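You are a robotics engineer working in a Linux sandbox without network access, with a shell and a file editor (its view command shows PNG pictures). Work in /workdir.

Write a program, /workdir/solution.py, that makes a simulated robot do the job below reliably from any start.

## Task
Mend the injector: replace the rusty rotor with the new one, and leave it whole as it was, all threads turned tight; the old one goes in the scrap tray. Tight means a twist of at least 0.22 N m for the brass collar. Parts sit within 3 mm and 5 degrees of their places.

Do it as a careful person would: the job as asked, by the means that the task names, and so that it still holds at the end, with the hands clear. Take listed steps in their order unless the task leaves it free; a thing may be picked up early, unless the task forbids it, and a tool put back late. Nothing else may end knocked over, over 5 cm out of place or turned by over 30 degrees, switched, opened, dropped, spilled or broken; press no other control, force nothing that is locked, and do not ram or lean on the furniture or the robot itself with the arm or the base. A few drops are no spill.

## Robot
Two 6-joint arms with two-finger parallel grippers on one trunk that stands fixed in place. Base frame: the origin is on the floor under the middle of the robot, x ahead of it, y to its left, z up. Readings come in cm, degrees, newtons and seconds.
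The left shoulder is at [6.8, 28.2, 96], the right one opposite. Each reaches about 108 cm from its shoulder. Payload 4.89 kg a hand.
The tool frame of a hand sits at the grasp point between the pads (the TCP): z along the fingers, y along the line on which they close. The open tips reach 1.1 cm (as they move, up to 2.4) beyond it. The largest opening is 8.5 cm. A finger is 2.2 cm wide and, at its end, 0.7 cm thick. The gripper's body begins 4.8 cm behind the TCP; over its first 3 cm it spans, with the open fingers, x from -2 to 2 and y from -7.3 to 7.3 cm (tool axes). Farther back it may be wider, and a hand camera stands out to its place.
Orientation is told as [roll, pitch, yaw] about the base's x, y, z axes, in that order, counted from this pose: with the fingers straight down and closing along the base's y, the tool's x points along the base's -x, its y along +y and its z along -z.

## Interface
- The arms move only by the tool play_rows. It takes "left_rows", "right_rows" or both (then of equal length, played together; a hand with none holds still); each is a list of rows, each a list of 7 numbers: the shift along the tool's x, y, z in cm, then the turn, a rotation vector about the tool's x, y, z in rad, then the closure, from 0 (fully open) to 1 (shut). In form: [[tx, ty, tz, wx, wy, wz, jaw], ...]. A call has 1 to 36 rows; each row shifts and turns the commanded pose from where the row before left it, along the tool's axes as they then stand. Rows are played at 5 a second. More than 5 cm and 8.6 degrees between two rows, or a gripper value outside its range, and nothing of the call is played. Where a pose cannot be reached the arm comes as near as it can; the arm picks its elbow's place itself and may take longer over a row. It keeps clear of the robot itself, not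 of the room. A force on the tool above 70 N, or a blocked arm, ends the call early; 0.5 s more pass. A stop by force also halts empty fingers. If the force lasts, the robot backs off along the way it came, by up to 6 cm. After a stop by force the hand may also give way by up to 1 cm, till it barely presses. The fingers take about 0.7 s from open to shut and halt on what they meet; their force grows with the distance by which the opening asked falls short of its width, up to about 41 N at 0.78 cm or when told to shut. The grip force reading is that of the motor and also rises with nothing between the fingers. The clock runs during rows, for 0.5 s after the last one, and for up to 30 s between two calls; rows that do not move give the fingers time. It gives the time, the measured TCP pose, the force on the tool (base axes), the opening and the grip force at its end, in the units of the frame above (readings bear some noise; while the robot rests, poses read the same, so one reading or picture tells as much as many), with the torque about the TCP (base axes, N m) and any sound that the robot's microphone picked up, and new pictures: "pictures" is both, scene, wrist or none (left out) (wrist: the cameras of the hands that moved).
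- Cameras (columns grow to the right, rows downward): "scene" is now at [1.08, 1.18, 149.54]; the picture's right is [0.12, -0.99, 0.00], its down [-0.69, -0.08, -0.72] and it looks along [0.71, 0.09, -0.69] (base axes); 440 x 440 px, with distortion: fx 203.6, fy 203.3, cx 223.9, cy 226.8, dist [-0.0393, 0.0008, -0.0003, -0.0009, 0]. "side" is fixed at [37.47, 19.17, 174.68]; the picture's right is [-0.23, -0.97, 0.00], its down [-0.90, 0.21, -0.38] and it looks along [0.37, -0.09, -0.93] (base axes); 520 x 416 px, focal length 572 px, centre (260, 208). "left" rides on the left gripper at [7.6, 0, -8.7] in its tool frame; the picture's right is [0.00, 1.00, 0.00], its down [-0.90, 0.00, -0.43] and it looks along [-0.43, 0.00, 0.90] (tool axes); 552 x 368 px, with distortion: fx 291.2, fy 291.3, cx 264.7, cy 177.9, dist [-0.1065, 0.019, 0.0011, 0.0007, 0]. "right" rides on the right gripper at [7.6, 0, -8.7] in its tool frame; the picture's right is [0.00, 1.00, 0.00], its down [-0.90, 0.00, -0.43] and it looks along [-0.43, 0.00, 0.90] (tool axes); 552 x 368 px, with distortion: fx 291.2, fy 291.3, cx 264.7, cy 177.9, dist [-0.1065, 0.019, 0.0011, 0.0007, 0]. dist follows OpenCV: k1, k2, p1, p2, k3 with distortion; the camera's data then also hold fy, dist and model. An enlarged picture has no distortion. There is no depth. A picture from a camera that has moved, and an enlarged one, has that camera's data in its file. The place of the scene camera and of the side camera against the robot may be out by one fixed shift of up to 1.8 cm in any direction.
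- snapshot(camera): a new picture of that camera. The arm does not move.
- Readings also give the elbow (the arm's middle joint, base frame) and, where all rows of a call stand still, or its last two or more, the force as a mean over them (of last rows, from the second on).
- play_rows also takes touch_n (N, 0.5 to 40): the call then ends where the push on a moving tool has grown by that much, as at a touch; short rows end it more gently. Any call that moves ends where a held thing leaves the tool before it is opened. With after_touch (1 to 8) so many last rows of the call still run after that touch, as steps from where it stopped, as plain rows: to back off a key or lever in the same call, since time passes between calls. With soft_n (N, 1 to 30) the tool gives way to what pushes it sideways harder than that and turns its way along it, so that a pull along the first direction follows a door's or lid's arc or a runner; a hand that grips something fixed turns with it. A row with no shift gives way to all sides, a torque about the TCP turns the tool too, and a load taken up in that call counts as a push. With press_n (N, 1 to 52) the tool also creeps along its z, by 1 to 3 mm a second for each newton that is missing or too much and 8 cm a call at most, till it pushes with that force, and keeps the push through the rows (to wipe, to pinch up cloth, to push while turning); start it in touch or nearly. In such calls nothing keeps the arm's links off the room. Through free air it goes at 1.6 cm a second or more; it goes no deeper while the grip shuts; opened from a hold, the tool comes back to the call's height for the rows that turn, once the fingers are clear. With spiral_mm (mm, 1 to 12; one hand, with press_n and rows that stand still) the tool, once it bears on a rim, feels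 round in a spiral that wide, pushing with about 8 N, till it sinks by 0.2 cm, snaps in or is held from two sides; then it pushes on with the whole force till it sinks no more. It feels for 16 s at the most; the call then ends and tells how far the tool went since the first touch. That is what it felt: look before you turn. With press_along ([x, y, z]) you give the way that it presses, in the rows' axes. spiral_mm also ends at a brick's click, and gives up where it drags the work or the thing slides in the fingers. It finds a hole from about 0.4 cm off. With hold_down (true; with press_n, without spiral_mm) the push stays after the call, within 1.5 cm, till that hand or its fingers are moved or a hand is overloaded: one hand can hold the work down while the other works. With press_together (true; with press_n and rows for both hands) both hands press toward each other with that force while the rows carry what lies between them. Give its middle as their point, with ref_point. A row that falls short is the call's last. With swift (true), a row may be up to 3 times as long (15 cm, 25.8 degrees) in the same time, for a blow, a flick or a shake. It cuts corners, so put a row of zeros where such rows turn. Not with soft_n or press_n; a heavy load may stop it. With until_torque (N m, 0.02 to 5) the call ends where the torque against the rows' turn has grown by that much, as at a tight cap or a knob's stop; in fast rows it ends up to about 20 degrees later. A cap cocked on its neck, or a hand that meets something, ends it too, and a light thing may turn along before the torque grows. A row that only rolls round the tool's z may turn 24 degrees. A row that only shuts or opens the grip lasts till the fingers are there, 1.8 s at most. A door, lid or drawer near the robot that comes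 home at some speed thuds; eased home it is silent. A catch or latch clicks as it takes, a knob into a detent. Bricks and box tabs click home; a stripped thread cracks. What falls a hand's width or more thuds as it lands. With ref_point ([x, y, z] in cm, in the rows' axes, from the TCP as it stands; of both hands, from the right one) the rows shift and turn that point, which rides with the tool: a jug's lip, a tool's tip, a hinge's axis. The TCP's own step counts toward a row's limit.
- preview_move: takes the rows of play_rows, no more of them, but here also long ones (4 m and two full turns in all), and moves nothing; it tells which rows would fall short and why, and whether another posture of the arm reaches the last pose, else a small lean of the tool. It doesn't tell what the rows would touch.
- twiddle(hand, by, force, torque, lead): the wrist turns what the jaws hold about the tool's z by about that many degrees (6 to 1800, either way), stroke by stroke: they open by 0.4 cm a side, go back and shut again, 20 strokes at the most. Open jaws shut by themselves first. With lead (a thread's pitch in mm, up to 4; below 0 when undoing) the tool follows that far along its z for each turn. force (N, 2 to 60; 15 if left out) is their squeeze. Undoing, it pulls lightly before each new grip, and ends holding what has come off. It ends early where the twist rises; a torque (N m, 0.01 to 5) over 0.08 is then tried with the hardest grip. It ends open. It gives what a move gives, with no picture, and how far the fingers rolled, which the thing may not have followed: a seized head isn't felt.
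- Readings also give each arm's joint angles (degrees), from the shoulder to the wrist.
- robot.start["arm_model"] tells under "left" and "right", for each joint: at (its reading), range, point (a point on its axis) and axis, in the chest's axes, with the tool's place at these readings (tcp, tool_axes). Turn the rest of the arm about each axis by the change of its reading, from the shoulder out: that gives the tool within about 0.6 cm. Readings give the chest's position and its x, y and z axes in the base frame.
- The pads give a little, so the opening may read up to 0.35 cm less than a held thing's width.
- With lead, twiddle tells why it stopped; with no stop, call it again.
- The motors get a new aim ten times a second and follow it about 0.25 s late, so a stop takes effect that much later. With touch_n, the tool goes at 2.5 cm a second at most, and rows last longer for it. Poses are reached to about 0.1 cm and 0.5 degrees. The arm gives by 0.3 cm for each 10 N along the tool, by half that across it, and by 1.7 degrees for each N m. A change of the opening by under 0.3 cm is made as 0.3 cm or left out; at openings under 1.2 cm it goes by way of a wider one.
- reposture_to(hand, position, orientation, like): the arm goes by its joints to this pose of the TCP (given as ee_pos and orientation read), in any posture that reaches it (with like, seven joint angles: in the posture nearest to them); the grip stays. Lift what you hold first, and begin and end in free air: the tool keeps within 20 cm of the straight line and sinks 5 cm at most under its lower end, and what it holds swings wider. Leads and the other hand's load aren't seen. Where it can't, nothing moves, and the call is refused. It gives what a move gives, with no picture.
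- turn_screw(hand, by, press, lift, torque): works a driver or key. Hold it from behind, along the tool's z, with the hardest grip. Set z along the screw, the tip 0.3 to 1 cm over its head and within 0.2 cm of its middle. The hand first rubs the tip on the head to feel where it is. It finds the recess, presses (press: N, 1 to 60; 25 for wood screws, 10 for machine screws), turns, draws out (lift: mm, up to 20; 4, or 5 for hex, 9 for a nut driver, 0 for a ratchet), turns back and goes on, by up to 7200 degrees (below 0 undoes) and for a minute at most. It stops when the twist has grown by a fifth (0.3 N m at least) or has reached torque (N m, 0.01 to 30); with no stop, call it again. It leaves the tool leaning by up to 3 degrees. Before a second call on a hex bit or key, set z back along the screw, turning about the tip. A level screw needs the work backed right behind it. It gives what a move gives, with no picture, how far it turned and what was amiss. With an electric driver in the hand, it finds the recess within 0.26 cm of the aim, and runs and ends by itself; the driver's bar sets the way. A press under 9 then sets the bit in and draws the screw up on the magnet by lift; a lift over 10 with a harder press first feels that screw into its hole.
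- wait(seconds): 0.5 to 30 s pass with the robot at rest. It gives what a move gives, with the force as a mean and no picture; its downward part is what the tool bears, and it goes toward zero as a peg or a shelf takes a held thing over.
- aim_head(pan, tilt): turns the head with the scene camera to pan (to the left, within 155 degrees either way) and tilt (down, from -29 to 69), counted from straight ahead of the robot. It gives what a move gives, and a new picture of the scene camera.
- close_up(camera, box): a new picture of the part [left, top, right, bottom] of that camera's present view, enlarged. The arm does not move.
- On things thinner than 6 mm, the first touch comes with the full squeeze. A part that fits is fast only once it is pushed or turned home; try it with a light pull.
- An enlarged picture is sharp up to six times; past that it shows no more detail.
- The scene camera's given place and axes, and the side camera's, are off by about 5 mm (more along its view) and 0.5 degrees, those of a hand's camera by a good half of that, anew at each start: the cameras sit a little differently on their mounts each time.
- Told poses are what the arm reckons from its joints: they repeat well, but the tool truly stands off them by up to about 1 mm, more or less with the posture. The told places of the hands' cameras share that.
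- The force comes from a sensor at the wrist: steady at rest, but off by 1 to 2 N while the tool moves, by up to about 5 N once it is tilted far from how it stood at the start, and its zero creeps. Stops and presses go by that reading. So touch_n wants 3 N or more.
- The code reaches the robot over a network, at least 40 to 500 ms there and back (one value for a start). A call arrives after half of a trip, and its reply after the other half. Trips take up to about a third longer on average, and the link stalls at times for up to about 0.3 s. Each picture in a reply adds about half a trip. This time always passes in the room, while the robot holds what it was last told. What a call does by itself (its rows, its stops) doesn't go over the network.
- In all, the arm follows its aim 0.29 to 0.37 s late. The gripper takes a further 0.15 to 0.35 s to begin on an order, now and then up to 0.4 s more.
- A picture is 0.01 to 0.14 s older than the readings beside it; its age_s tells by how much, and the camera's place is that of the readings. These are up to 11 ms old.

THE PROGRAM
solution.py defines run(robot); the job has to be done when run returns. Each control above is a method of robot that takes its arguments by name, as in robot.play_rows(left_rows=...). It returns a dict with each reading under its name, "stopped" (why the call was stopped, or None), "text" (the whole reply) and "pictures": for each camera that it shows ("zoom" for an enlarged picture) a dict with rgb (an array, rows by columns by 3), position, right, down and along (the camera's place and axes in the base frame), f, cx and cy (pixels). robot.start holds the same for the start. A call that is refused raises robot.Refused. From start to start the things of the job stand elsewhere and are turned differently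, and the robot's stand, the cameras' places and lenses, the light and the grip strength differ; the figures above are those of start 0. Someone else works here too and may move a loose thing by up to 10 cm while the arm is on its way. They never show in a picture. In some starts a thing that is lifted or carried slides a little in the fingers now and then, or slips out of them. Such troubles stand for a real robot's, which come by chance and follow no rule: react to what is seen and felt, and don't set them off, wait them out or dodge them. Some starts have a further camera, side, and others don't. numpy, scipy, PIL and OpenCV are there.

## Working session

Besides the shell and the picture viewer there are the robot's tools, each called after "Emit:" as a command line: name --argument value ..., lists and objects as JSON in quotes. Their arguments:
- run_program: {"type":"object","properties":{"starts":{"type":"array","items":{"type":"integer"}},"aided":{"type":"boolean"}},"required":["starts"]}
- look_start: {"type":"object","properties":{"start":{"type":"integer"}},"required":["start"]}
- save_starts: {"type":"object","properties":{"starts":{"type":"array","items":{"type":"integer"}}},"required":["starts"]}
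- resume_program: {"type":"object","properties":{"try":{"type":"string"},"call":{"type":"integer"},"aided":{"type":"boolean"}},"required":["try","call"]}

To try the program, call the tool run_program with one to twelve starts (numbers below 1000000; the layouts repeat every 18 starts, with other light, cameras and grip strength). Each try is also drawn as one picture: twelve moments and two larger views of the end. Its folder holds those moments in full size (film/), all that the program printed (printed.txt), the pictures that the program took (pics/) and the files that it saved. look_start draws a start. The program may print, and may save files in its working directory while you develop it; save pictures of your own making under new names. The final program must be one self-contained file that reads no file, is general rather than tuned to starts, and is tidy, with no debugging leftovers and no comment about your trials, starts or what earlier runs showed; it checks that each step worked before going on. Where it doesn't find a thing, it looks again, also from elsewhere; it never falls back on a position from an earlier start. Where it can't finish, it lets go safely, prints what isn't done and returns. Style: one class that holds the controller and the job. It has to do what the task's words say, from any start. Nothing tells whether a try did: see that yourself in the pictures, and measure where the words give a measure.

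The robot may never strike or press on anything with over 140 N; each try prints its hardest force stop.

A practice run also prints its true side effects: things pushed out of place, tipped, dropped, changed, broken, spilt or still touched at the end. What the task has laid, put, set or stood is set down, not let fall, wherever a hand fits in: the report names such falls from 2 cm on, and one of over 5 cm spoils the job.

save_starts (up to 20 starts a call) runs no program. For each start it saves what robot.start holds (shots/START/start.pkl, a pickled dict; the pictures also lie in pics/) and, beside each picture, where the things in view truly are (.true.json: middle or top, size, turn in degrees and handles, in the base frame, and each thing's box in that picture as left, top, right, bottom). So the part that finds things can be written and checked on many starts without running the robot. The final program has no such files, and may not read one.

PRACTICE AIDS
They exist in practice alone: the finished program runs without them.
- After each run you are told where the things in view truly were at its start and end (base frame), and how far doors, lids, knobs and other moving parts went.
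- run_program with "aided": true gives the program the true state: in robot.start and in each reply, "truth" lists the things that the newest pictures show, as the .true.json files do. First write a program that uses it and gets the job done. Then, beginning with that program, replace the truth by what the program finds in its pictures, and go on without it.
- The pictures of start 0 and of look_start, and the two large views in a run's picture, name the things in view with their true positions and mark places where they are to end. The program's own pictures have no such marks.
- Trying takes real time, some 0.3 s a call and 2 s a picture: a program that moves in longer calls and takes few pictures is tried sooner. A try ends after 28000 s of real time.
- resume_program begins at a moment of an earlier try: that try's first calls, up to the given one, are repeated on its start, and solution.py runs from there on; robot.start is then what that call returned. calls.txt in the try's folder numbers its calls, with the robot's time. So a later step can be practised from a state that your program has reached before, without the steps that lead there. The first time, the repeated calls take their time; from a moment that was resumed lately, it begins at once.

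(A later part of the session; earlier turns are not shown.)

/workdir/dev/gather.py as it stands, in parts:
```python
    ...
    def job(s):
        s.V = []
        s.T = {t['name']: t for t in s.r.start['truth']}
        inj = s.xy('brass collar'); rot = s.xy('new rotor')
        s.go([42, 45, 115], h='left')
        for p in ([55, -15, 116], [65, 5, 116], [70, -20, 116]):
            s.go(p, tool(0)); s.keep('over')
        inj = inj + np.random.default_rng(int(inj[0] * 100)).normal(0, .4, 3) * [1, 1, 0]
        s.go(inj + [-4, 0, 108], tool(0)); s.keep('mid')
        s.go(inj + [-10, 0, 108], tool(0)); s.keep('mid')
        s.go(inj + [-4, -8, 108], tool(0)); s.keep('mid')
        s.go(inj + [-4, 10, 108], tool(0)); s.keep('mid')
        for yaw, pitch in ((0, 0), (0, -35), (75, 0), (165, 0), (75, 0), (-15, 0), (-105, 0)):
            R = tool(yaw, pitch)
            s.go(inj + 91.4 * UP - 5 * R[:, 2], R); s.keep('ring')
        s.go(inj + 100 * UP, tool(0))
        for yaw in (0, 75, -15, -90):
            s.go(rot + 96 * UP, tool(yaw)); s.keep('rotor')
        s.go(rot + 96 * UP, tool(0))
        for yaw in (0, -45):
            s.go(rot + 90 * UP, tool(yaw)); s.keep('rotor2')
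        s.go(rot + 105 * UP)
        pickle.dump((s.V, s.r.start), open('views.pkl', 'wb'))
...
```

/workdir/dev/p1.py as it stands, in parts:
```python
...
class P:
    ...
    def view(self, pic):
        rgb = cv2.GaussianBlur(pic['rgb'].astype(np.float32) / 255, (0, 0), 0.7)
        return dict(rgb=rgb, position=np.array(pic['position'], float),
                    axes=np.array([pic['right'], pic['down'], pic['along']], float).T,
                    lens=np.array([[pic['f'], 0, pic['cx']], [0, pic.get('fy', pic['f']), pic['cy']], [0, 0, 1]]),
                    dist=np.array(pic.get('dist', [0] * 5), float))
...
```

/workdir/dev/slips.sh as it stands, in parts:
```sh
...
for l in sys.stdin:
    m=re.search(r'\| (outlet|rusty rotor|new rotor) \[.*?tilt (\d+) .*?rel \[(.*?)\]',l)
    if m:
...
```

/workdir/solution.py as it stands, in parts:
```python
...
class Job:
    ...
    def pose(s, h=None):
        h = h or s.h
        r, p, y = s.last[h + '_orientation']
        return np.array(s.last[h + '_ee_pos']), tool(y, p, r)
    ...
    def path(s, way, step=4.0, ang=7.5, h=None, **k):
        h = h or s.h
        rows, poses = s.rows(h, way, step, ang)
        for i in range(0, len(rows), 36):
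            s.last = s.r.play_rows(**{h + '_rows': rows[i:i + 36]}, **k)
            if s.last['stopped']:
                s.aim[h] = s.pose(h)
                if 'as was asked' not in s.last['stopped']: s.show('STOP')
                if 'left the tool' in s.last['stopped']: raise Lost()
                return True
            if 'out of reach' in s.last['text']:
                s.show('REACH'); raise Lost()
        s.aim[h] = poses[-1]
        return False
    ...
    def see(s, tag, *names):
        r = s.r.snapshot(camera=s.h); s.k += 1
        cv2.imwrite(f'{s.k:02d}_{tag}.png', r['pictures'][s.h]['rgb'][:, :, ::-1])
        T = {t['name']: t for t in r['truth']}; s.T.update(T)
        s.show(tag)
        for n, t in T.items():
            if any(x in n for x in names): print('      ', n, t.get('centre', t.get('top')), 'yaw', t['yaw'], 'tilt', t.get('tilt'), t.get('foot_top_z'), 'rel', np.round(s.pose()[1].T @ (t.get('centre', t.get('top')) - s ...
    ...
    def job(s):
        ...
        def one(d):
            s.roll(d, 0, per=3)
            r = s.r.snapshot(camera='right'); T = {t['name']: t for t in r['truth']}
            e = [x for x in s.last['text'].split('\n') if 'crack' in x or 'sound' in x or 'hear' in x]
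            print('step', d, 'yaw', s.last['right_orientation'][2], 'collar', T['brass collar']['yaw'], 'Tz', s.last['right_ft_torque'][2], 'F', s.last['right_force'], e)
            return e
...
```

```bash
cd /workdir
cat > dev/main.py <<'E'
"""Replaces the rusty rotor of the grout injector with the new one.

The right hand does the work and its camera does the looking. Lengths are in cm, angles in degrees,
forces in N and torques in N m; places are in the base frame. A pose is [x, y, z, yaw, pitch].
"""
import itertools

import cv2
import numpy as np
from scipy.optimize import least_squares
from scipy.spatial.transform import Rotation

UP = np.array([0.0, 0.0, 1.0])

# The robot.
FULL_OPENING = 8.5
FINGERTIP = 2.3                     # shut fingertips beyond the TCP
LEFT_REST = (42, 45, 115, 0, 0)
SEARCH_POSES = [(x, y, 116, 0, -15) for x in (60, 44) for y in (-4, -20, 10, -38)]

# The parts. Heights are counted from the bench top.
TIP_HEIGHT = 17.4                   # the outlet's blue tip on the whole injector
TIP_RADII = (0.75, 1.4)
OUTLET_LENGTH, OUTLET_WIDTH = 5.6, 3.2
COLLAR_HEIGHT, COLLAR_WIDTH = 12.8, 5.6
THREAD_PITCH, THREAD_LENGTH = 0.2, 0.6
HEAD_HEIGHT = 14.2                  # the head of a rotor that sits in the bore
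ROTOR_LENGTH, ROTOR_WIDTH = 11.2, 1.8
BLOCK_HEIGHT = 3.5
TRAY_SIZE, TRAY_FLOOR, TRAY_RIM = (16.0, 10.0), 0.4, 3.5
TIGHT = 0.3

# Least hue, greatest hue, least saturation.
COLOURS = {'blue': (205, 250, 0.3), 'pale blue': (205, 250, 0.14), 'brass': (34, 62, 0.3), 'orange': (8, 25, 0.35),
           'red': (-18, 13, 0.25), 'rust': (14, 36, 0.25), 'wood': (22, 44, 0.22)}


class InjectorRepair:
    """The controller and the job. A step that goes wrong raises RuntimeError and is tried again."""

    def __init__(self, robot):
        self.robot = robot
        self.state = robot.start
        self.pose = self.aim = None     # the commanded pose, as five numbers and as (place, axes)
        self.jaw = 0.0
        self.mount = np.zeros(6)        # how the hand camera sits off its told place: shift and turn
        self.axis = None                # where the injector's axis meets the bench
        self.mid_yaw = 0.0              # the yaw in the middle of the wrist's travel, over the injector
        self.stand = None               # the head of the new rotor
        self.tray = None                # middle and direction of the scrap tray
        self.spot = None                # where the outlet waits on the bench
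        self.way_back = []              # the poses that lead to where the held part was taken

    # ---------------------------------------------------------------- moving

    @staticmethod
    def axes(yaw, pitch, roll=0.0):
        return Rotation.from_euler('xyz', [roll, pitch, yaw], degrees=True).as_matrix() @ np.diag([-1.0, 1.0, -1.0])

    @staticmethod
    def heading(angle):
        return np.array([np.cos(np.radians(angle)), np.sin(np.radians(angle)), 0.0])

    def measured(self, hand='right'):
        roll, pitch, yaw = self.state[hand + '_orientation']
        place = np.array(self.state[hand + '_ee_pos'], float)
        return np.r_[place, yaw, pitch], (place, self.axes(yaw, pitch, roll))

    def sync(self):
        """Takes the measured pose as the commanded one, with the yaw counted on past half a turn."""
        near = 0.0 if self.pose is None else self.pose[3]
        self.pose, self.aim = self.measured()
        self.pose[3] = near + (self.pose[3] - near + 180) % 360 - 180

    def rows(self, pose, aim, way, step, turn):
        rows = []
        for goal in np.array(way, float):
            change = goal - pose
            count = int(max(np.linalg.norm(change[:3]) / step, np.linalg.norm(change[3:]) / turn)) + 1
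            for between in np.linspace(pose, goal, count + 1)[1:]:
                place, axes = between[:3], self.axes(*between[3:])
                twist = Rotation.from_matrix(aim[1].T @ axes).as_rotvec()
                rows.append(np.r_[(place - aim[0]) @ aim[1], twist, self.jaw].tolist())
                aim = place, axes
            pose = goal
        return rows, pose, aim

    def play(self, rows, **guard):
        """Plays the rows and tells whether the guard ended them."""
        for first in range(0, len(rows), 36):
            self.state = self.robot.play_rows(right_rows=rows[first:first + 36], **guard)
            stop = self.state['stopped']
            if stop and 'asked' in stop:
                self.sync()
                return True
            if stop or 'out of reach' in self.state['text']:
                self.sync()
                raise RuntimeError(stop.split(';')[0] if stop else 'a pose is out of reach')
        return False

    def move(self, *way, step=4.0, turn=7.0, **guard):
        """Moves through the poses and tells whether a touch ended the move."""
        rows, pose, aim = self.rows(self.pose, self.aim, way, step, turn)
        self.pose, self.aim = pose, aim
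        return self.play(rows, **guard)

    def reachable(self, *way):
        rows = self.rows(self.pose, self.aim, way, 12.0, 20.0)[0]
        return 'every row is in reach' in self.robot.preview_move(right_rows=rows)['text']

    def at_height(self, z):
        return np.r_[self.pose[:2], z, self.pose[3:]]

    def rest(self):
        """Lets the arm settle in free air and clears what the commanded pose has drifted."""
        self.play([[0, 0, 0, 0, 0, 0, self.jaw]])
        self.sync()

    def travel(self, goal):
        """Goes to a pose up, across and down, so that the fingers pass over the injector."""
        level = max(self.axis[2] + TIP_HEIGHT + 4.5, min(self.pose[2], goal[2]))
        way = [self.at_height(max(level, self.pose[2])), np.r_[goal[:2], max(level, goal[2]), goal[3:]], goal]
        self.move(*way)

    def spin(self, angle, rise=0.0, per_row=24.0, **guard):
        """Turns the upright hand about its axis, counter-clockwise from above, and tells whether the guard ended it."""
        count = int(np.ceil(abs(angle) / per_row))
        self.pose = self.pose + [0, 0, rise, angle, 0]
        self.aim = self.aim[0] + rise * UP, self.aim[1] @ Rotation.from_euler('z', -angle, degrees=True).as_matrix()
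        row = [0, 0, -rise / count, 0, 0, float(np.radians(-angle / count)), self.jaw]
        before = self.state['right_joint angles'][-1]
        ended = self.play([row] * count, **guard)
        if ended:
            self.pose[3] += 360 * round((self.mid_yaw - self.state['right_joint angles'][-1] - self.pose[3]) / 360)
        return ended

    def open(self, width=FULL_OPENING):
        self.jaw = 1 - width / FULL_OPENING
        self.play([[0, 0, 0, 0, 0, 0, self.jaw]])

    def holds(self, width):
        return abs(self.state['right_width'] - width) < 0.45

    def grasp(self, width, name):
        self.open(0)
        if not self.holds(width):
            raise RuntimeError(f'the fingers did not close on the {name}')

    def lower(self, z, force=5.0):
        """Sinks slowly to a touch and gives its height, or None if nothing is met down to z."""
        if self.move(self.at_height(z), step=0.35, touch_n=force):
            return self.pose[2]
        return None

    # ---------------------------------------------------------------- seeing

    @staticmethod
    def view(picture):
        return {'rgb': cv2.GaussianBlur(picture['rgb'].astype(np.float32) / 255, (0, 0), 0.7),
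                'eye': np.array(picture['position'], float),
                'axes': np.array([picture['right'], picture['down'], picture['along']], float).T,
                'lens': np.array([[picture['f'], 0, picture['cx']],
                                  [0, picture.get('fy', picture['f']), picture['cy']], [0, 0, 1]], float),
                'dist': np.array(picture.get('dist', np.zeros(5)), float)}

    def snap(self):
        self.rest()
        return self.view(self.robot.snapshot(camera='right')['pictures']['right'])

    def look(self, target, distance, yaw=0.0, pitch=0.0):
        """Takes a picture with the fingers pointing at the target; the hand leans back where the arm is too short."""
        for lean in (0, 15, 30):
            tilt = pitch - lean * np.sign(np.cos(np.radians(yaw)))
            goal = np.r_[target - distance * self.axes(yaw, tilt)[:, 2], yaw, tilt]
            if self.reachable(goal):
                self.travel(goal)
                break
        return self.snap()

    def camera(self, view):
        return view['eye'] + view['axes'] @ self.mount[:3], view['axes'] @ cv2.Rodrigues(self.mount[3:])[0]

    def project(self, view, points):
        eye, axes = self.camera(view)
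        local = (points - eye) @ axes
        x, y = np.moveaxis(np.clip(local[..., :2] / np.maximum(local[..., 2:], 1e-3), -3, 3), -1, 0)
        k1, k2, p1, p2, k3 = view['dist']
        r2 = x * x + y * y
        gain = 1 + r2 * (k1 + r2 * (k2 + r2 * k3))
        bent = np.stack([x * gain + 2 * p1 * x * y + p2 * (r2 + 2 * x * x),
                         y * gain + 2 * p2 * x * y + p1 * (r2 + 2 * y * y)], -1)
        return bent * view['lens'].diagonal()[:2] + view['lens'][:2, 2]

    def rays(self, view, pixels):
        flat = cv2.undistortPoints(np.array(pixels, float).reshape(-1, 1, 2), view['lens'], view['dist'])[:, 0]
        rays = np.c_[flat, np.ones(len(flat))] @ self.camera(view)[1].T
        return rays / np.linalg.norm(rays, axis=1, keepdims=True)

    def sample(self, view, points):
        """The colours at an array of points, and which of the points are in the picture."""
        pixels = self.project(view, points).astype(np.float32)
        rgb = cv2.remap(view['rgb'], pixels, None, cv2.INTER_LINEAR, borderMode=cv2.BORDER_REPLICATE)
        return rgb, ((pixels > 0) & (pixels < np.array(view['rgb'].shape[1::-1]) - 1)).all(-1)

    @staticmethod
    def grid(middle, half, cell):
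        steps = np.arange(-round(half / cell), round(half / cell) + 1) * cell
        x, y = np.meshgrid(steps, steps)
        return middle + np.stack([x, y, 0 * x], -1)

    @staticmethod
    def coloured(rgb, name):
        low, high, least = COLOURS[name]
        hue, saturation, value = cv2.split(cv2.cvtColor(rgb, cv2.COLOR_RGB2HSV))
        return ((hue - low) % 360 < high - low) & (saturation > least) & (value > 0.12)

    @staticmethod
    def ring_mean(image, cell, inner, outer):
        """The mean over a ring (or, from 0, a disc) about each cell."""
        steps = np.arange(-int(outer / cell) - 1, int(outer / cell) + 2) * cell
        radius = np.hypot(*np.meshgrid(steps, steps))
        kernel = np.clip((outer - radius) / cell + 0.5, 0, 1) * (radius >= inner)
        return cv2.filter2D(image.astype(np.float32), -1, kernel / kernel.sum())

    @staticmethod
    def peak(grid, score):
        best = np.unravel_index(score.argmax(), score.shape)
        return grid[best], float(score[best])

    def tip_score(self, view, grid):
        """How well the edges about each grid point follow the two circles of the outlet's blue tip."""
        cell = grid[0, 1, 0] - grid[0, 0, 0]
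        rgb, seen = self.sample(view, grid)
        pixel = np.linalg.norm(grid.mean((0, 1)) - view['eye']) / view['lens'][0, 0] / cell
        image = cv2.GaussianBlur(np.sqrt(rgb), (0, 0), max(0.6, pixel / 2))
        gx, gy = (cv2.Sobel(image, -1, *order) * pixel / 8 for order in ((1, 0), (0, 1)))
        window = np.ones([2 * int(np.ceil(2 * pixel)) + 1] * 2)
        weight = seen / (cv2.dilate((gx * gx + gy * gy).sum(2), window) + 0.015 ** 2)
        steps = np.arange(-int(TIP_RADII[1] / cell) - 2, int(TIP_RADII[1] / cell) + 3.0)
        x, y = np.meshgrid(steps, steps)
        band = sum(np.maximum(0, 1 - abs(np.hypot(x, y) - radius / cell)) for radius in TIP_RADII)
        band, angle = band / band.sum(), 2 * np.arctan2(y, x)
        edges = (cv2.filter2D((gx * gx - gy * gy).sum(2) * weight, -1, band * np.cos(angle))
                 + cv2.filter2D(2 * (gx * gy).sum(2) * weight, -1, band * np.sin(angle)))
        blue = self.ring_mean(self.coloured(rgb, 'pale blue'), cell, *TIP_RADII)
        return edges * np.minimum(1, blue / 0.3)

    def head_score(self, view, grid):
        """How much each grid point looks like a bare steel rotor head in front of wood."""
        cell = grid[0, 1, 0] - grid[0, 0, 0]
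        rgb, seen = self.sample(view, grid)
        warmth = np.clip((rgb[..., 0] - rgb[..., 2]) / (rgb[..., 0] + rgb[..., 2] + 0.05) / 0.3, 0, 1)
        return seen * (self.ring_mean(warmth, cell, 0.9, 1.4) - self.ring_mean(warmth, cell, 0, 0.75))

    def best_match(self, score, view, guess, within):
        """The point at the guess's height, and within so much of it, that scores best, and its score."""
        grid = self.grid(guess, within + 1.6, max(0.025, within / 150))
        return self.peak(grid, score(view, grid) * (np.linalg.norm(grid - guess, axis=2) < within))

    def blue_blobs(self, view):
        """The line of sight and the angular width of each roundish blue blob."""
        for colour in ('blue', 'pale blue'):
            mask = cv2.morphologyEx(self.coloured(view['rgb'], colour).astype(np.uint8), cv2.MORPH_OPEN, np.ones((2, 2)))
            for outline in cv2.findContours(mask, cv2.RETR_EXTERNAL, cv2.CHAIN_APPROX_NONE)[0]:
                middle, sides, _ = cv2.minAreaRect(outline)
                if min(sides) > 8 and max(sides) < 1.8 * min(sides):
                    ray, beside = self.rays(view, [middle, (middle[0] + min(sides) + 1, middle[1])])
                    yield ray, np.linalg.norm(ray - beside)

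    def injector_score(self, view, tip):
        """How much of a brass collar and an orange body shows under the tip."""
        facing = np.degrees(np.arctan2(*(view['eye'] - tip)[1::-1]))
        rim = np.array([self.heading(facing + angle) for angle in np.linspace(-50, 50, 9)])
        collar = tip + np.array([radius * rim - depth * UP for radius, depth in ((2.3, 4.6), (2.7, 5.2), (2.7, 6))])
        body = tip + np.array([2.6 * rim - depth * UP for depth in np.arange(8.5, 15)])
        return (min(1, 3 * self.coloured(self.sample(view, collar)[0], 'brass').mean())
                * self.coloured(self.sample(view, body)[0], 'orange').mean())

    def spot_injector(self, views):
        """The injector's tip, where two views agree on a blue blob of its true size; printed pictures fail that."""
        best, found = 0.4, None
        for one, other in itertools.combinations(views, 2):
            for (ray, width), (other_ray, other_width) in itertools.product(self.blue_blobs(one), self.blue_blobs(other)):
                ranges = np.linalg.lstsq(np.c_[ray, -other_ray], other['eye'] - one['eye'], rcond=None)[0]
                ends = np.array([one['eye'] + ranges[0] * ray, other['eye'] + ranges[1] * other_ray]) + 0.4 * UP
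                sized = np.all(abs(ranges * [width, other_width] - 2.8) < 1.1)
                if sized and ray @ other_ray < 0.98 and np.linalg.norm(ends[0] - ends[1]) < 1.2:
                    score = min(self.injector_score(one, ends[0]), self.injector_score(other, ends[1]))
                    if score > best:
                        best, found = score, ends.mean(0)
        return found

    def fit_tip(self, views, tip, within, calibrate=False):
        """The place of the blue tip that fits the views; with calibrate, the camera's seat is fitted along with it."""
        marks = [(view, *self.best_match(self.tip_score, view, tip, within)) for view in views]
        marks = [(view, self.project(view, point)) for view, point, score in marks if score > 0.38]
        if len(marks) < max(2, len(views) - 2):
            raise RuntimeError("the outlet's tip is not in sight")

        def misfit(unknown):
            if calibrate:
                self.mount = unknown[3:]
            errors = [(self.project(view, unknown[:3]) - pixel) * np.linalg.norm(tip - view['eye']) / view['lens'][0, 0]
                      for view, pixel in marks]
            return np.r_[np.ravel(errors) / 0.04, self.mount[:3] / 0.3, self.mount[3:] / 0.005]

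        fit = least_squares(misfit, np.r_[tip, self.mount] if calibrate else tip, loss='soft_l1', f_scale=2)
        if np.median(abs(misfit(fit.x)[:-6])) > 2.5:
            raise RuntimeError("the views of the outlet's tip disagree")
        return fit.x[:3]

    def spot_new_rotor(self, views):
        """The head of the new rotor, standing over its wooden block."""
        cell = 0.15
        grid = self.grid(self.axis + ROTOR_LENGTH * UP, 39, cell)
        total, count = 0, 0
        for view in views:
            block, seen = self.sample(view, grid - (ROTOR_LENGTH - BLOCK_HEIGHT) * UP)
            total = total + self.head_score(view, grid) * self.ring_mean(self.coloured(block, 'wood'), cell, 1.4, 3.2)
            count = count + (seen & self.sample(view, grid)[1])
        head, score = self.peak(grid, total / np.maximum(count, 2.5))
        return head if score > 0.3 else None

    def votes(self, views, grid, colour):
        """For each grid point, from -1 (no view shows the colour there) to 1 (all do). The black fingers don't vote."""
        total, count = 0, 0
        for view in views:
            rgb, seen = self.sample(view, grid)
            seen = seen & (rgb.max(2) > 0.16)
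            total, count = total + seen * (2.0 * self.coloured(rgb, colour) - 1), count + seen
        return (total / np.maximum(count, 1)).astype(np.float32)

    def best_box(self, votes, grid, size, border):
        """Middle, direction and score of the box that is most voted for, with its border voted against."""
        cell = grid[0, 1, 0] - grid[0, 0, 0]
        around = self.grid(np.zeros(3), np.hypot(*size) / 2 + 1.5 * border, cell)
        found = []
        for angle in range(0, 180, 3):
            outside = np.maximum(abs(around @ self.heading(angle)) - size[0] / 2,
                                 abs(around @ self.heading(angle + 90)) - size[1] / 2)
            box, edge = outside < 0, (outside >= 0) & (outside < border)
            middle, score = self.peak(grid, cv2.filter2D(votes, -1, (box / box.sum() - edge / edge.sum()) / 2))
            found.append((middle, angle, score))
        return max(found, key=lambda match: match[2])

    def spot_tray(self, views):
        """The middle of the red tray, on the bench, and the direction of its long side."""
        grid = self.grid(self.axis + 0.7 * TRAY_RIM * UP, 45, 0.3)
        middle, angle, score = self.best_box(self.votes(views, grid, 'red'), grid, TRAY_SIZE, 2.0)
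        return (np.r_[middle[:2], self.axis[2]], angle) if score > 0.55 else None

    def spot_free_bench(self, views):
        """A bare patch of the bench, near the injector and on the robot's side of it."""
        cell = 0.3
        grid = self.grid(self.axis, 36, cell)
        bare = cv2.medianBlur((self.votes(views, grid, 'wood') > 0).astype(np.uint8), 5)
        bare[np.linalg.norm((grid - self.stand)[..., :2], axis=2) < 5] = 0
        room = cv2.distanceTransform(bare, cv2.DIST_L2, 5) * cell
        offset = grid - self.axis
        distance = np.linalg.norm(offset, axis=2)
        merit = np.minimum(room, 8) - 0.3 * distance - 0.1 * offset[..., 0]
        spot, merit = self.peak(grid, np.where((room > 5.5) & (distance > 14), merit, -np.inf))
        return spot if np.isfinite(merit) else None

    def survey(self, spotter, name, views=None):
        """Looks over the bench from more and more places until the spotter finds its thing."""
        views = [] if views is None else views
        places = ((-10, 9), (-17, 0), (-10, -9), (-8, 22), (-24, 14), (-24, -14), (-8, -22))
        for count, place in enumerate(places, 1):
            if count > len(views):
                views.append(self.look(self.axis + (*place, 0), 32))
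            found = spotter(views) if count >= 3 else None
            if found is not None:
                return found
        raise RuntimeError(f'{name} is not in sight')

    # ---------------------------------------------------------------- the job

    def over_injector(self, height, yaw=0.0):
        return np.r_[self.axis + height * UP, yaw, 0]

    def find_injector(self):
        """Finds the injector, then measures its axis and the camera's seat from all round the tip."""
        views = [self.snap()]
        for pose in SEARCH_POSES:
            if self.reachable(pose):
                self.move(pose)
                views.append(self.snap())
                tip = self.spot_injector(views)
                if tip is not None:
                    break
        else:
            raise RuntimeError('the injector is not in sight')
        self.axis = tip - TIP_HEIGHT * UP
        views = [self.look(tip - (5, 0, 0), 14), self.look(tip, 5, pitch=-35), self.look(tip, 5)]
        self.mid_yaw = self.state['right_joint angles'][-1]
        views += [self.look(tip, 5, self.mid_yaw + angle) for angle in (70, 135, -75, -135)]
        for within in (1.8, 0.5):
            tip = self.fit_tip(views, tip, within, calibrate=True)
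        self.axis = tip - TIP_HEIGHT * UP

    def find_the_rest(self):
        views = []
        self.stand = self.survey(self.spot_new_rotor, 'the new rotor', views)
        self.tray = self.survey(self.spot_tray, 'the scrap tray', views)
        self.spot = self.survey(self.spot_free_bench, 'a free place on the bench', views)

    def reach_for_collar(self, height, yaw):
        self.open(COLLAR_WIDTH + 1.3)
        self.travel(self.over_injector(TIP_HEIGHT + 1, yaw))
        self.rest()
        if self.move(self.over_injector(height, yaw), step=0.5, touch_n=6):
            raise RuntimeError('the fingers met something on the way to the collar')

    def undo_collar(self):
        """Turns the collar, three quarters of a turn at a time, until a light pull lifts it."""
        self.reach_for_collar(COLLAR_HEIGHT + 0.3, self.mid_yaw - 135)
        for stroke in range(9):
            self.grasp(COLLAR_WIDTH, 'collar')
            self.spin(270, 0.75 * THREAD_PITCH * (stroke < 4))
            free = stroke >= 2 and self.gives_to_pull()
            self.open(COLLAR_WIDTH + 1.3)
            if free:
                return
            self.spin(-270)
        raise RuntimeError('the collar does not come off its thread')

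    def gives_to_pull(self):
        start, before = self.pose, self.state['right_ee_pos'][2]
        self.move(start + [0, 0, 0.5, 0, 0])
        rise = self.state['right_ee_pos'][2] - before
        self.move(start)
        return rise > 0.35

    def take(self, top, depth, width, name, lift):
        """Grips an upright part from above, the fingertips so deep below its top, and lifts it."""
        self.open(width + 2.5)
        self.travel(np.r_[top + 3.5 * UP, 0, 0])
        self.rest()
        grip = np.r_[top + (FINGERTIP - depth) * UP, 0, 0]
        if self.move(grip, step=0.5, touch_n=5):
            raise RuntimeError(f'the fingers met something on the way to the {name}')
        self.grasp(width, name)
        self.way_back = [grip + [0, 0, lift, 0, 0], grip]
        if self.move(grip + [0, 0, 1.5, 0, 0], step=0.4, touch_n=14):
            raise RuntimeError(f'the {name} is stuck')
        self.move(self.way_back[0], step=2)

    def let_go(self, width):
        self.way_back = []
        self.open(width)

    def locate_outlet(self, guess):
        """The tip of the upright outlet, searched for about the guess."""
        for distance, yaw, within in ((7, 0, 4), (22, 0, 16), (22, 60, 16)):
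            view = self.look(guess, distance, yaw)
            for height in (OUTLET_LENGTH, TIP_HEIGHT):
                tip, score = self.best_match(self.tip_score, view, np.r_[guess[:2], self.axis[2] + height], within)
                if score > 0.42:
                    return self.fit_tip([self.look(tip, 7, yaw) for yaw in (70, -60, 0)], tip, 1.0)
        raise RuntimeError('the outlet is not in sight')

    def carry_outlet(self, tip, goal):
        """Moves the outlet, with the collar hanging on its flange, and sets it down with its tip at the goal."""
        depth = 3.5
        clear = self.axis[2] + HEAD_HEIGHT + OUTLET_LENGTH + 3.3
        self.take(tip, depth, OUTLET_WIDTH, 'outlet', clear - tip[2])
        seat = goal[2] + FINGERTIP - depth
        self.move(np.r_[goal[:2], self.pose[2:]], step=2.5)
        self.move(self.at_height(seat + 3.5), step=2)
        self.rest()
        self.move(np.r_[goal[:2], self.pose[2], 0, 0])
        touch = self.lower(seat - 1, 6)
        if touch is None or touch > seat + 2.2:
            raise RuntimeError('the outlet did not come down on its place')
        self.let_go(COLLAR_WIDTH)

    def put_outlet_aside(self):
        tip = self.locate_outlet(self.axis + TIP_HEIGHT * UP)
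        if np.linalg.norm((tip - self.axis)[:2]) < 12:
            self.carry_outlet(tip, self.spot + OUTLET_LENGTH * UP)
            tip = self.locate_outlet(self.spot + OUTLET_LENGTH * UP)
        self.spot = np.r_[tip[:2], self.axis[2]]

    def rotor_in_bore(self):
        """Feels with the shut fingers whether a rotor's head stands where it belongs."""
        level = HEAD_HEIGHT + FINGERTIP
        self.travel(self.over_injector(level + 5))
        self.open(0)
        self.move(self.over_injector(level + 1.2), step=0.5, touch_n=4)
        touch = self.lower(self.axis[2] + level - 0.9, 4)
        self.move(self.over_injector(level + 5))
        self.open()
        return touch is not None and touch < self.axis[2] + level + 0.5

    def way_to_tray(self, start, held):
        """Poses that swing the rotor level and end well above the tray; held is its middle in the tool's axes."""
        middle, angle = self.tray
        yaws = [angle + half + off for off in (0, 8, -8, 15, -15, 20, -20) for half in (-180, 0)]
        for yaw in yaws:
            low = np.r_[middle + (TRAY_FLOOR + 1) * UP - self.axes(yaw, 20) @ held, yaw, 20]
            high = low + [0, 0, 13, 0, 0]
            shares = ((0.45, 0.45, 0.1, 0.12, 0.33), (0.8, 0.8, 0.8, 0.45, 1), (1, 1, 1, 1, 1))
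            way = [start + (high - start) * share for share in shares]
            if abs(yaw - self.mid_yaw) < 150 and self.reachable(start, *way, low):
                return way, low
        raise RuntimeError('the scrap tray is out of reach')

    def draw_old_rotor(self):
        """Grips the rotor's head from the side, so that the hand can lay it flat, and gives its middle in the tool's axes."""
        head = self.axis + HEAD_HEIGHT * UP
        for yaw in (5, 15, -5, 25, 35):
            axes = self.axes(yaw, -70)
            grip = np.r_[head - 0.35 * UP - 1.2 * axes[:, 2], yaw, -70]
            before = grip - np.r_[5 * axes[:, 2], 0, 0]
            above = before + [0, 0, 8, 0, 0]
            clear = abs((self.stand - head) @ self.heading(yaw + 90)) > 7.5 or (self.stand - head) @ self.heading(yaw) > 0
            if clear and self.reachable(above, before, grip):
                break
        else:
            raise RuntimeError('there is no way to reach the rusty rotor')
        self.open(ROTOR_WIDTH + 2.7)
        self.move(self.at_height(max(above[2], self.pose[2])), above, before)
        self.rest()
        if self.move(grip, step=0.5, touch_n=5):
            raise RuntimeError('the fingers met something on the way to the rusty rotor')
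        self.grasp(ROTOR_WIDTH, 'rusty rotor')
        self.way_back = [grip + [0, 0, ROTOR_LENGTH, 0, 0], grip]
        if self.move(grip + [0, 0, 1.5, 0, 0], step=0.4, touch_n=30):
            raise RuntimeError('the rusty rotor is stuck')
        self.move(self.way_back[0], step=1.5)
        return (head - ROTOR_LENGTH / 2 * UP - grip[:3]) @ axes

    def rotor_in_tray(self, view):
        middle, angle = self.tray
        grid = self.grid(middle + (TRAY_FLOOR + 1) * UP, 9, 0.1)
        inside = ((abs((grid - middle) @ self.heading(angle)) < TRAY_SIZE[0] / 2 - 1.2)
                  & (abs((grid - middle) @ self.heading(angle + 90)) < TRAY_SIZE[1] / 2 - 1.2))
        area = (self.coloured(self.sample(view, grid)[0], 'rust') & inside).sum() * 0.1 ** 2
        return area > 0.4 * ROTOR_LENGTH * ROTOR_WIDTH

    def scrap_old_rotor(self):
        held = self.draw_old_rotor()
        way, low = self.way_to_tray(self.pose, held)
        for _ in range(4):
            self.move(*way, step=2.5, turn=6)
            self.way_back = way[-2::-1] + self.way_back
            tray = self.spot_tray([self.snap()])
            if tray is None:
                way = [self.pose + [-2, 0, 6, 0, 0]]
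                continue
            moved = np.linalg.norm(tray[0] - self.tray[0]) > 1.5
            self.tray = tray
            way, low = self.way_to_tray(self.pose, held)
            if not moved:
                break
        else:
            raise RuntimeError('the scrap tray is not in sight')
        self.move(way[-1], low + [0, 0, 5, 0, 0], step=2.5)
        touch = self.lower(low[2] - 1.5, 4)
        if touch is None or touch > low[2] + 2.6:
            raise RuntimeError('the rusty rotor did not come down in the tray')
        self.let_go(ROTOR_WIDTH + 1.5)
        self.move(way[-1])
        if not self.rotor_in_tray(self.snap()):
            raise RuntimeError('the rusty rotor is not in the tray')

    def fit_new_rotor(self):
        views = [self.look(self.stand, 9, yaw) for yaw in (-80, 70, 0)]
        heads = [self.best_match(self.head_score, view, self.stand, 1.5) for view in views]
        heads = [head for head, score in heads if score > 0.35]
        if len(heads) < 2:
            raise RuntimeError('the new rotor is not in its block')
        depth = 1.6
        self.take(np.mean(heads, 0), depth, ROTOR_WIDTH, 'new rotor', HEAD_HEIGHT + 0.3)
        seat = self.axis[2] + HEAD_HEIGHT + FINGERTIP - depth
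        self.move(np.r_[self.axis[:2], self.pose[2:]], step=2.5)
        self.rest()
        self.move(np.r_[self.axis[:2], self.pose[2], 0, 0])
        touch = self.lower(seat - 1)
        if touch is None or touch > seat + 1.5:
            raise RuntimeError('the new rotor did not go down the bore')
        self.let_go(ROTOR_WIDTH + 2.5)
        if not self.rotor_in_bore():
            raise RuntimeError('the new rotor does not sit in the bore')

    def put_outlet_back(self):
        home = self.axis + TIP_HEIGHT * UP
        self.carry_outlet(self.locate_outlet(self.spot + OUTLET_LENGTH * UP), home)
        if np.linalg.norm(self.locate_outlet(home) - home) > 0.3:
            raise RuntimeError('the outlet does not sit on the neck')

    def tighten_collar(self):
        """Runs the collar down its thread, then turns it home in small steps while reading the twist."""
        self.reach_for_collar(COLLAR_HEIGHT + THREAD_LENGTH + 0.2, self.mid_yaw + 135)
        for stroke in range(7):
            self.grasp(COLLAR_WIDTH, 'collar')
            seated = self.spin(-270, -0.75 * THREAD_PITCH * (stroke < 4), per_row=16, until_torque=0.12)
            self.open(COLLAR_WIDTH + 1.3)
            self.spin(self.mid_yaw + 135 - self.pose[3] + 0.1)
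            if seated and self.turn_home():
                return
        raise RuntimeError('the collar does not get tight')

    def turn_home(self):
        idle = self.state['right_ft_torque'][2]
        self.grasp(COLLAR_WIDTH, 'collar')
        tight = False
        for _ in range(8):
            self.spin(-8, per_row=4)
            tight = self.state['right_ft_torque'][2] - idle > TIGHT
            if tight:
                self.spin(-14, per_row=4)
                break
        self.open(COLLAR_WIDTH + 1.3)
        self.spin(self.mid_yaw + 135 - self.pose[3])
        return tight

    def back_off(self):
        """Puts a part that is still held back where it came from, opens the hand and raises it."""
        if self.way_back and self.state['right_width'] > 1:
            *way, grip = self.way_back
            self.move(self.at_height(max(self.pose[2], way[0][2])), *way, step=2.5)
            self.lower(grip[2] - 1)
        self.let_go(min(FULL_OPENING, self.state['right_width'] + 2))
        if self.axis is not None:
            self.move(self.at_height(max(self.pose[2], self.axis[2] + TIP_HEIGHT + 8)), step=2.5)
            self.move(self.over_injector(TIP_HEIGHT + 12) - [10, 0, 0, 0, 0])
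        self.open()

    def attempt(self, name, step):
        for _ in range(4):
            try:
                step()
                return True
            except (RuntimeError, self.robot.Refused) as trouble:
                print(f'{name}: {trouble}')
            self.sync()
            self.back_off()
        return False

    def run(self):
        self.sync()
        self.robot.play_rows(left_rows=self.rows(*self.measured('left'), [LEFT_REST], 4.0, 7.0)[0])
        steps = [('find the injector', self.find_injector),
                 ('find the new rotor, the tray and a free place', self.find_the_rest),
                 ('undo the collar', self.undo_collar),
                 ('put the outlet and the collar aside', self.put_outlet_aside),
                 ('lay the rusty rotor in the scrap tray', self.scrap_old_rotor),
                 ('fit the new rotor', self.fit_new_rotor),
                 ('put the outlet and the collar back', self.put_outlet_back),
                 ('tighten the collar', self.tighten_collar)]
        while steps and self.attempt(*steps[0]):
            steps.pop(0)
        self.back_off()
        print('Not done: ' + '; '.join(name for name, _ in steps) if steps else 'The injector is mended.')


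def run(robot):
    InjectorRepair(robot).run()
E
cat > dev/wrap.py <<'E'


# ---- dev logging
import builtins, inspect, functools
_LOG = open('log.txt', 'w')
def _log(*a): builtins.print(*a, file=_LOG, flush=True)
def print(*a): builtins.print(*[str(x)[:150] for x in a]); _log('PRINT', *a)
np.set_printoptions(precision=2, suppress=True, linewidth=250)
class _Robot:
    def __init__(s, r): s._r = r; s.start = r.start; s.Refused = r.Refused; s.n = 0
    def __getattr__(s, name):
        def call(**k):
            ctx = '<'.join(f.function for f in inspect.stack()[1:7] if f.function not in ('play', 'attempt', 'run', 'wrapped', '<listcomp>', '<module>', '_run_code'))
            s.n += 1
            r = getattr(s._r, name)(**k)
            if 'right_ee_pos' in r:
                known = ('clock', 'left_', 'right_', 'chest', 'head pan', 'right joints', 'stopped in')
                e = ' | '.join(x for x in r['text'].split('\n') if not x.startswith(known))
                _log(s.n, ctx, 't', r['clock'], r['right_ee_pos'], r['right_orientation'], 'F', r['right_force'], 'T', r['right_ft_torque'], 'w', r['right_width'], 'gf', r['right_grasp_force'], 'q', r['right_joint angles'][-1], (r['stopped'] or '')[:60], e[:200])
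            elif name == 'preview_move':
                if 'every row' not in r['text']: _log(s.n, ctx, 'PREVIEW', r['text'][:200].replace('\n', ' '))
            else:
                _log(s.n, ctx, name, *['| %s %s y%s t%s' % (t['name'], t.get('centre'), t['yaw'], t.get('tilt')) for t in r.get('truth', []) if any(x in t['name'] for x in ('rotor', 'outlet', 'collar', 'scrap tray'))])
            return r
        return call
def _trace(name):
    f = getattr(InjectorRepair, name)
    def wrapped(self, *a, **k):
        r = f(self, *a, **k); _log('   =', name, r, self.mount if name == 'fit_tip' and k else ''); return r
    setattr(InjectorRepair, name, wrapped)
for _n in dir(InjectorRepair):
    if _n.startswith(('spot_', 'rotor_in', 'locate')) or _n in ('fit_tip', 'best_match', 'best_box', 'lower', 'gives_to_pull', 'turn_home'): _trace(_n)
def run(robot): InjectorRepair(_Robot(robot)).run()
E
cat > dev/build.sh <<'E'
cd /workdir; cat dev/main.py dev/wrap.py "$@" > solution.py; python3 -m py_compile solution.py && rm -rf __pycache__
E
chmod +x dev/build.sh; dev/build.sh
```

```text
(no output)
```

Emit:
run_program --starts '[0,2,5,8]' --aided true

```text
start 0: the program ran to its end; ended at 288 s after 193 calls; force stops 0; side effects: worm worn on the floor; picture: runs/015_start0/film.png
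truly, at the start (base frame, cm): new rotor middle [64.0, -6.7, 79.6], turned -135.0 degrees; injector outlet middle [74.2, 4.2, 88.6], turned -135.0 degrees; brass collar middle [74.2, 4.2, 85.7], turned -135.0 degrees; worm scrap top [72.8, 23.3, 74.4], turned -133.0 degrees; scrap tray middle [72.8, 23.3, 75.7], turned -133.0 degrees
truly, at the end (base frame, cm): new rotor middle [64.0, -6.7, 79.6], turned -135.0 degrees; injector outlet middle [61.4, 9.9, 76.8], turned -135.0 degrees; brass collar middle [61.3, 9.9, 75.1], turned 134.0 degrees; rusty rotor middle [46.3, -15.6, 1.0], turned -76.0 degrees; worm scrap top [72.8, 23.3, 74.4], turned -133.0 degrees; injector leaflet middle [88.1, -6.6, 87.3], turned -135.0 degrees; scrap tray middle [72.8, 23.3, 75.7], turned -133.0 degrees
lay the rusty rotor in the scrap tray: the scrap tray is not in sight
lay the rusty rotor in the scrap tray: the fingers did not close on the rusty rotor
lay the rusty rotor in the scrap tray: the fingers did not close on the rusty rotor
lay the rusty rotor in the scrap tray: the fingers did not close on the rusty rotor
Not done: lay the rusty rotor in the scrap tray; fit the new rotor; put the outlet and the collar back; tighten the collar

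start 2: the program ran to its end; ended at 497 s after 256 calls; force stops 0; side effects: none; picture: runs/015_start2/film.png
truly, at the start (base frame, cm): new rotor middle [67.5, -31.5, 79.6], turned -135.0 degrees; injector outlet middle [77.8, -20.5, 88.6], turned -135.0 degrees; brass collar middle [77.8, -20.5, 85.7], turned -135.0 degrees; worm scrap top [76.4, -1.4, 74.4], turned -133.0 degrees
truly, at the end (base frame, cm): new rotor middle [77.7, -20.5, 82.6], turned -135.0 degrees; injector outlet middle [77.7, -20.5, 88.6], turned -134.0 degrees; brass collar middle [77.8, -20.5, 85.7], turned -53.0 degrees; rusty rotor middle [76.7, -1.1, 75.4], turned 137.0 degrees; worm scrap top [76.4, -1.4, 74.4], turned -133.0 degrees; scrap tray middle [76.4, -1.4, 75.7], turned -133.0 degrees; injector leaflet middle [98.8, -30.2, 87.3], turned -119.0 degrees
The injector is mended.

start 5: the program ran to its end; ended at 474 s after 257 calls; force stops 0; side effects: none; picture: runs/015_start5/film.png
truly, at the start (base frame, cm): new rotor middle [53.4, -17.3, 79.6], turned -135.0 degrees; injector outlet middle [63.6, -6.4, 88.6], turned -135.0 degrees; brass collar middle [63.6, -6.4, 85.7], turned -135.0 degrees; worm scrap top [62.2, 12.7, 74.4], turned -133.0 degrees; injector leaflet middle [80.6, -22.0, 87.3], turned -129.0 degrees; scrap tray middle [62.2, 12.7, 75.7], turned -133.0 degrees
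truly, at the end (base frame, cm): new rotor middle [53.4, -17.3, 79.6], turned -135.0 degrees; injector outlet middle [51.0, -0.1, 76.8], turned -134.0 degrees; brass collar middle [51.1, -0.1, 75.1], turned 129.0 degrees; rusty rotor middle [63.7, -6.4, 82.6], turned -138.0 degrees; worm scrap top [62.2, 12.7, 74.4], turned -133.0 degrees; scrap tray middle [62.2, 12.7, 75.7], turned -133.0 degrees; injector leaflet middle [80.6, -22.0, 87.3], turned -129.0 degrees
lay the rusty rotor in the scrap tray: the scrap tray is not in sight
lay the rusty rotor in the scrap tray: the scrap tray is not in sight
lay the rusty rotor in the scrap tray: the rusty rotor did not come down in the tray
lay the rusty rotor in the scrap tray: the scrap tray is not in sight
Not done: lay the rusty rotor in the scrap tray; fit the new rotor; put the outlet and the collar back; tighten the collar

start 8: the program ran to its end; ended at 508 s after 301 calls; force stops 0; side effects: none; picture: runs/015_start8/film.png
truly, at the start (base frame, cm): new rotor middle [71.1, -13.8, 79.6], turned -135.0 degrees; injector outlet middle [81.3, -2.8, 88.6], turned -135.0 degrees; brass collar middle [81.3, -2.8, 85.7], turned -135.0 degrees; worm scrap top [79.9, 16.2, 74.4], turned -133.0 degrees
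truly, at the end (base frame, cm): new rotor middle [81.4, -2.9, 82.6], turned -135.0 degrees; injector outlet middle [81.3, -2.8, 88.6], turned -135.0 degrees; brass collar middle [81.3, -2.8, 85.7], turned 36.0 degrees; rusty rotor middle [81.2, 15.3, 75.4], turned 141.0 degrees; worm scrap top [80.0, 16.1, 74.4], turned -132.0 degrees; injector leaflet middle [94.2, -16.8, 87.3], turned -131.0 degrees; scrap tray middle [80.0, 16.1, 75.7], turned -132.0 degrees
lay the rusty rotor in the scrap tray: the scrap tray is not in sight
The injector is mended.
```

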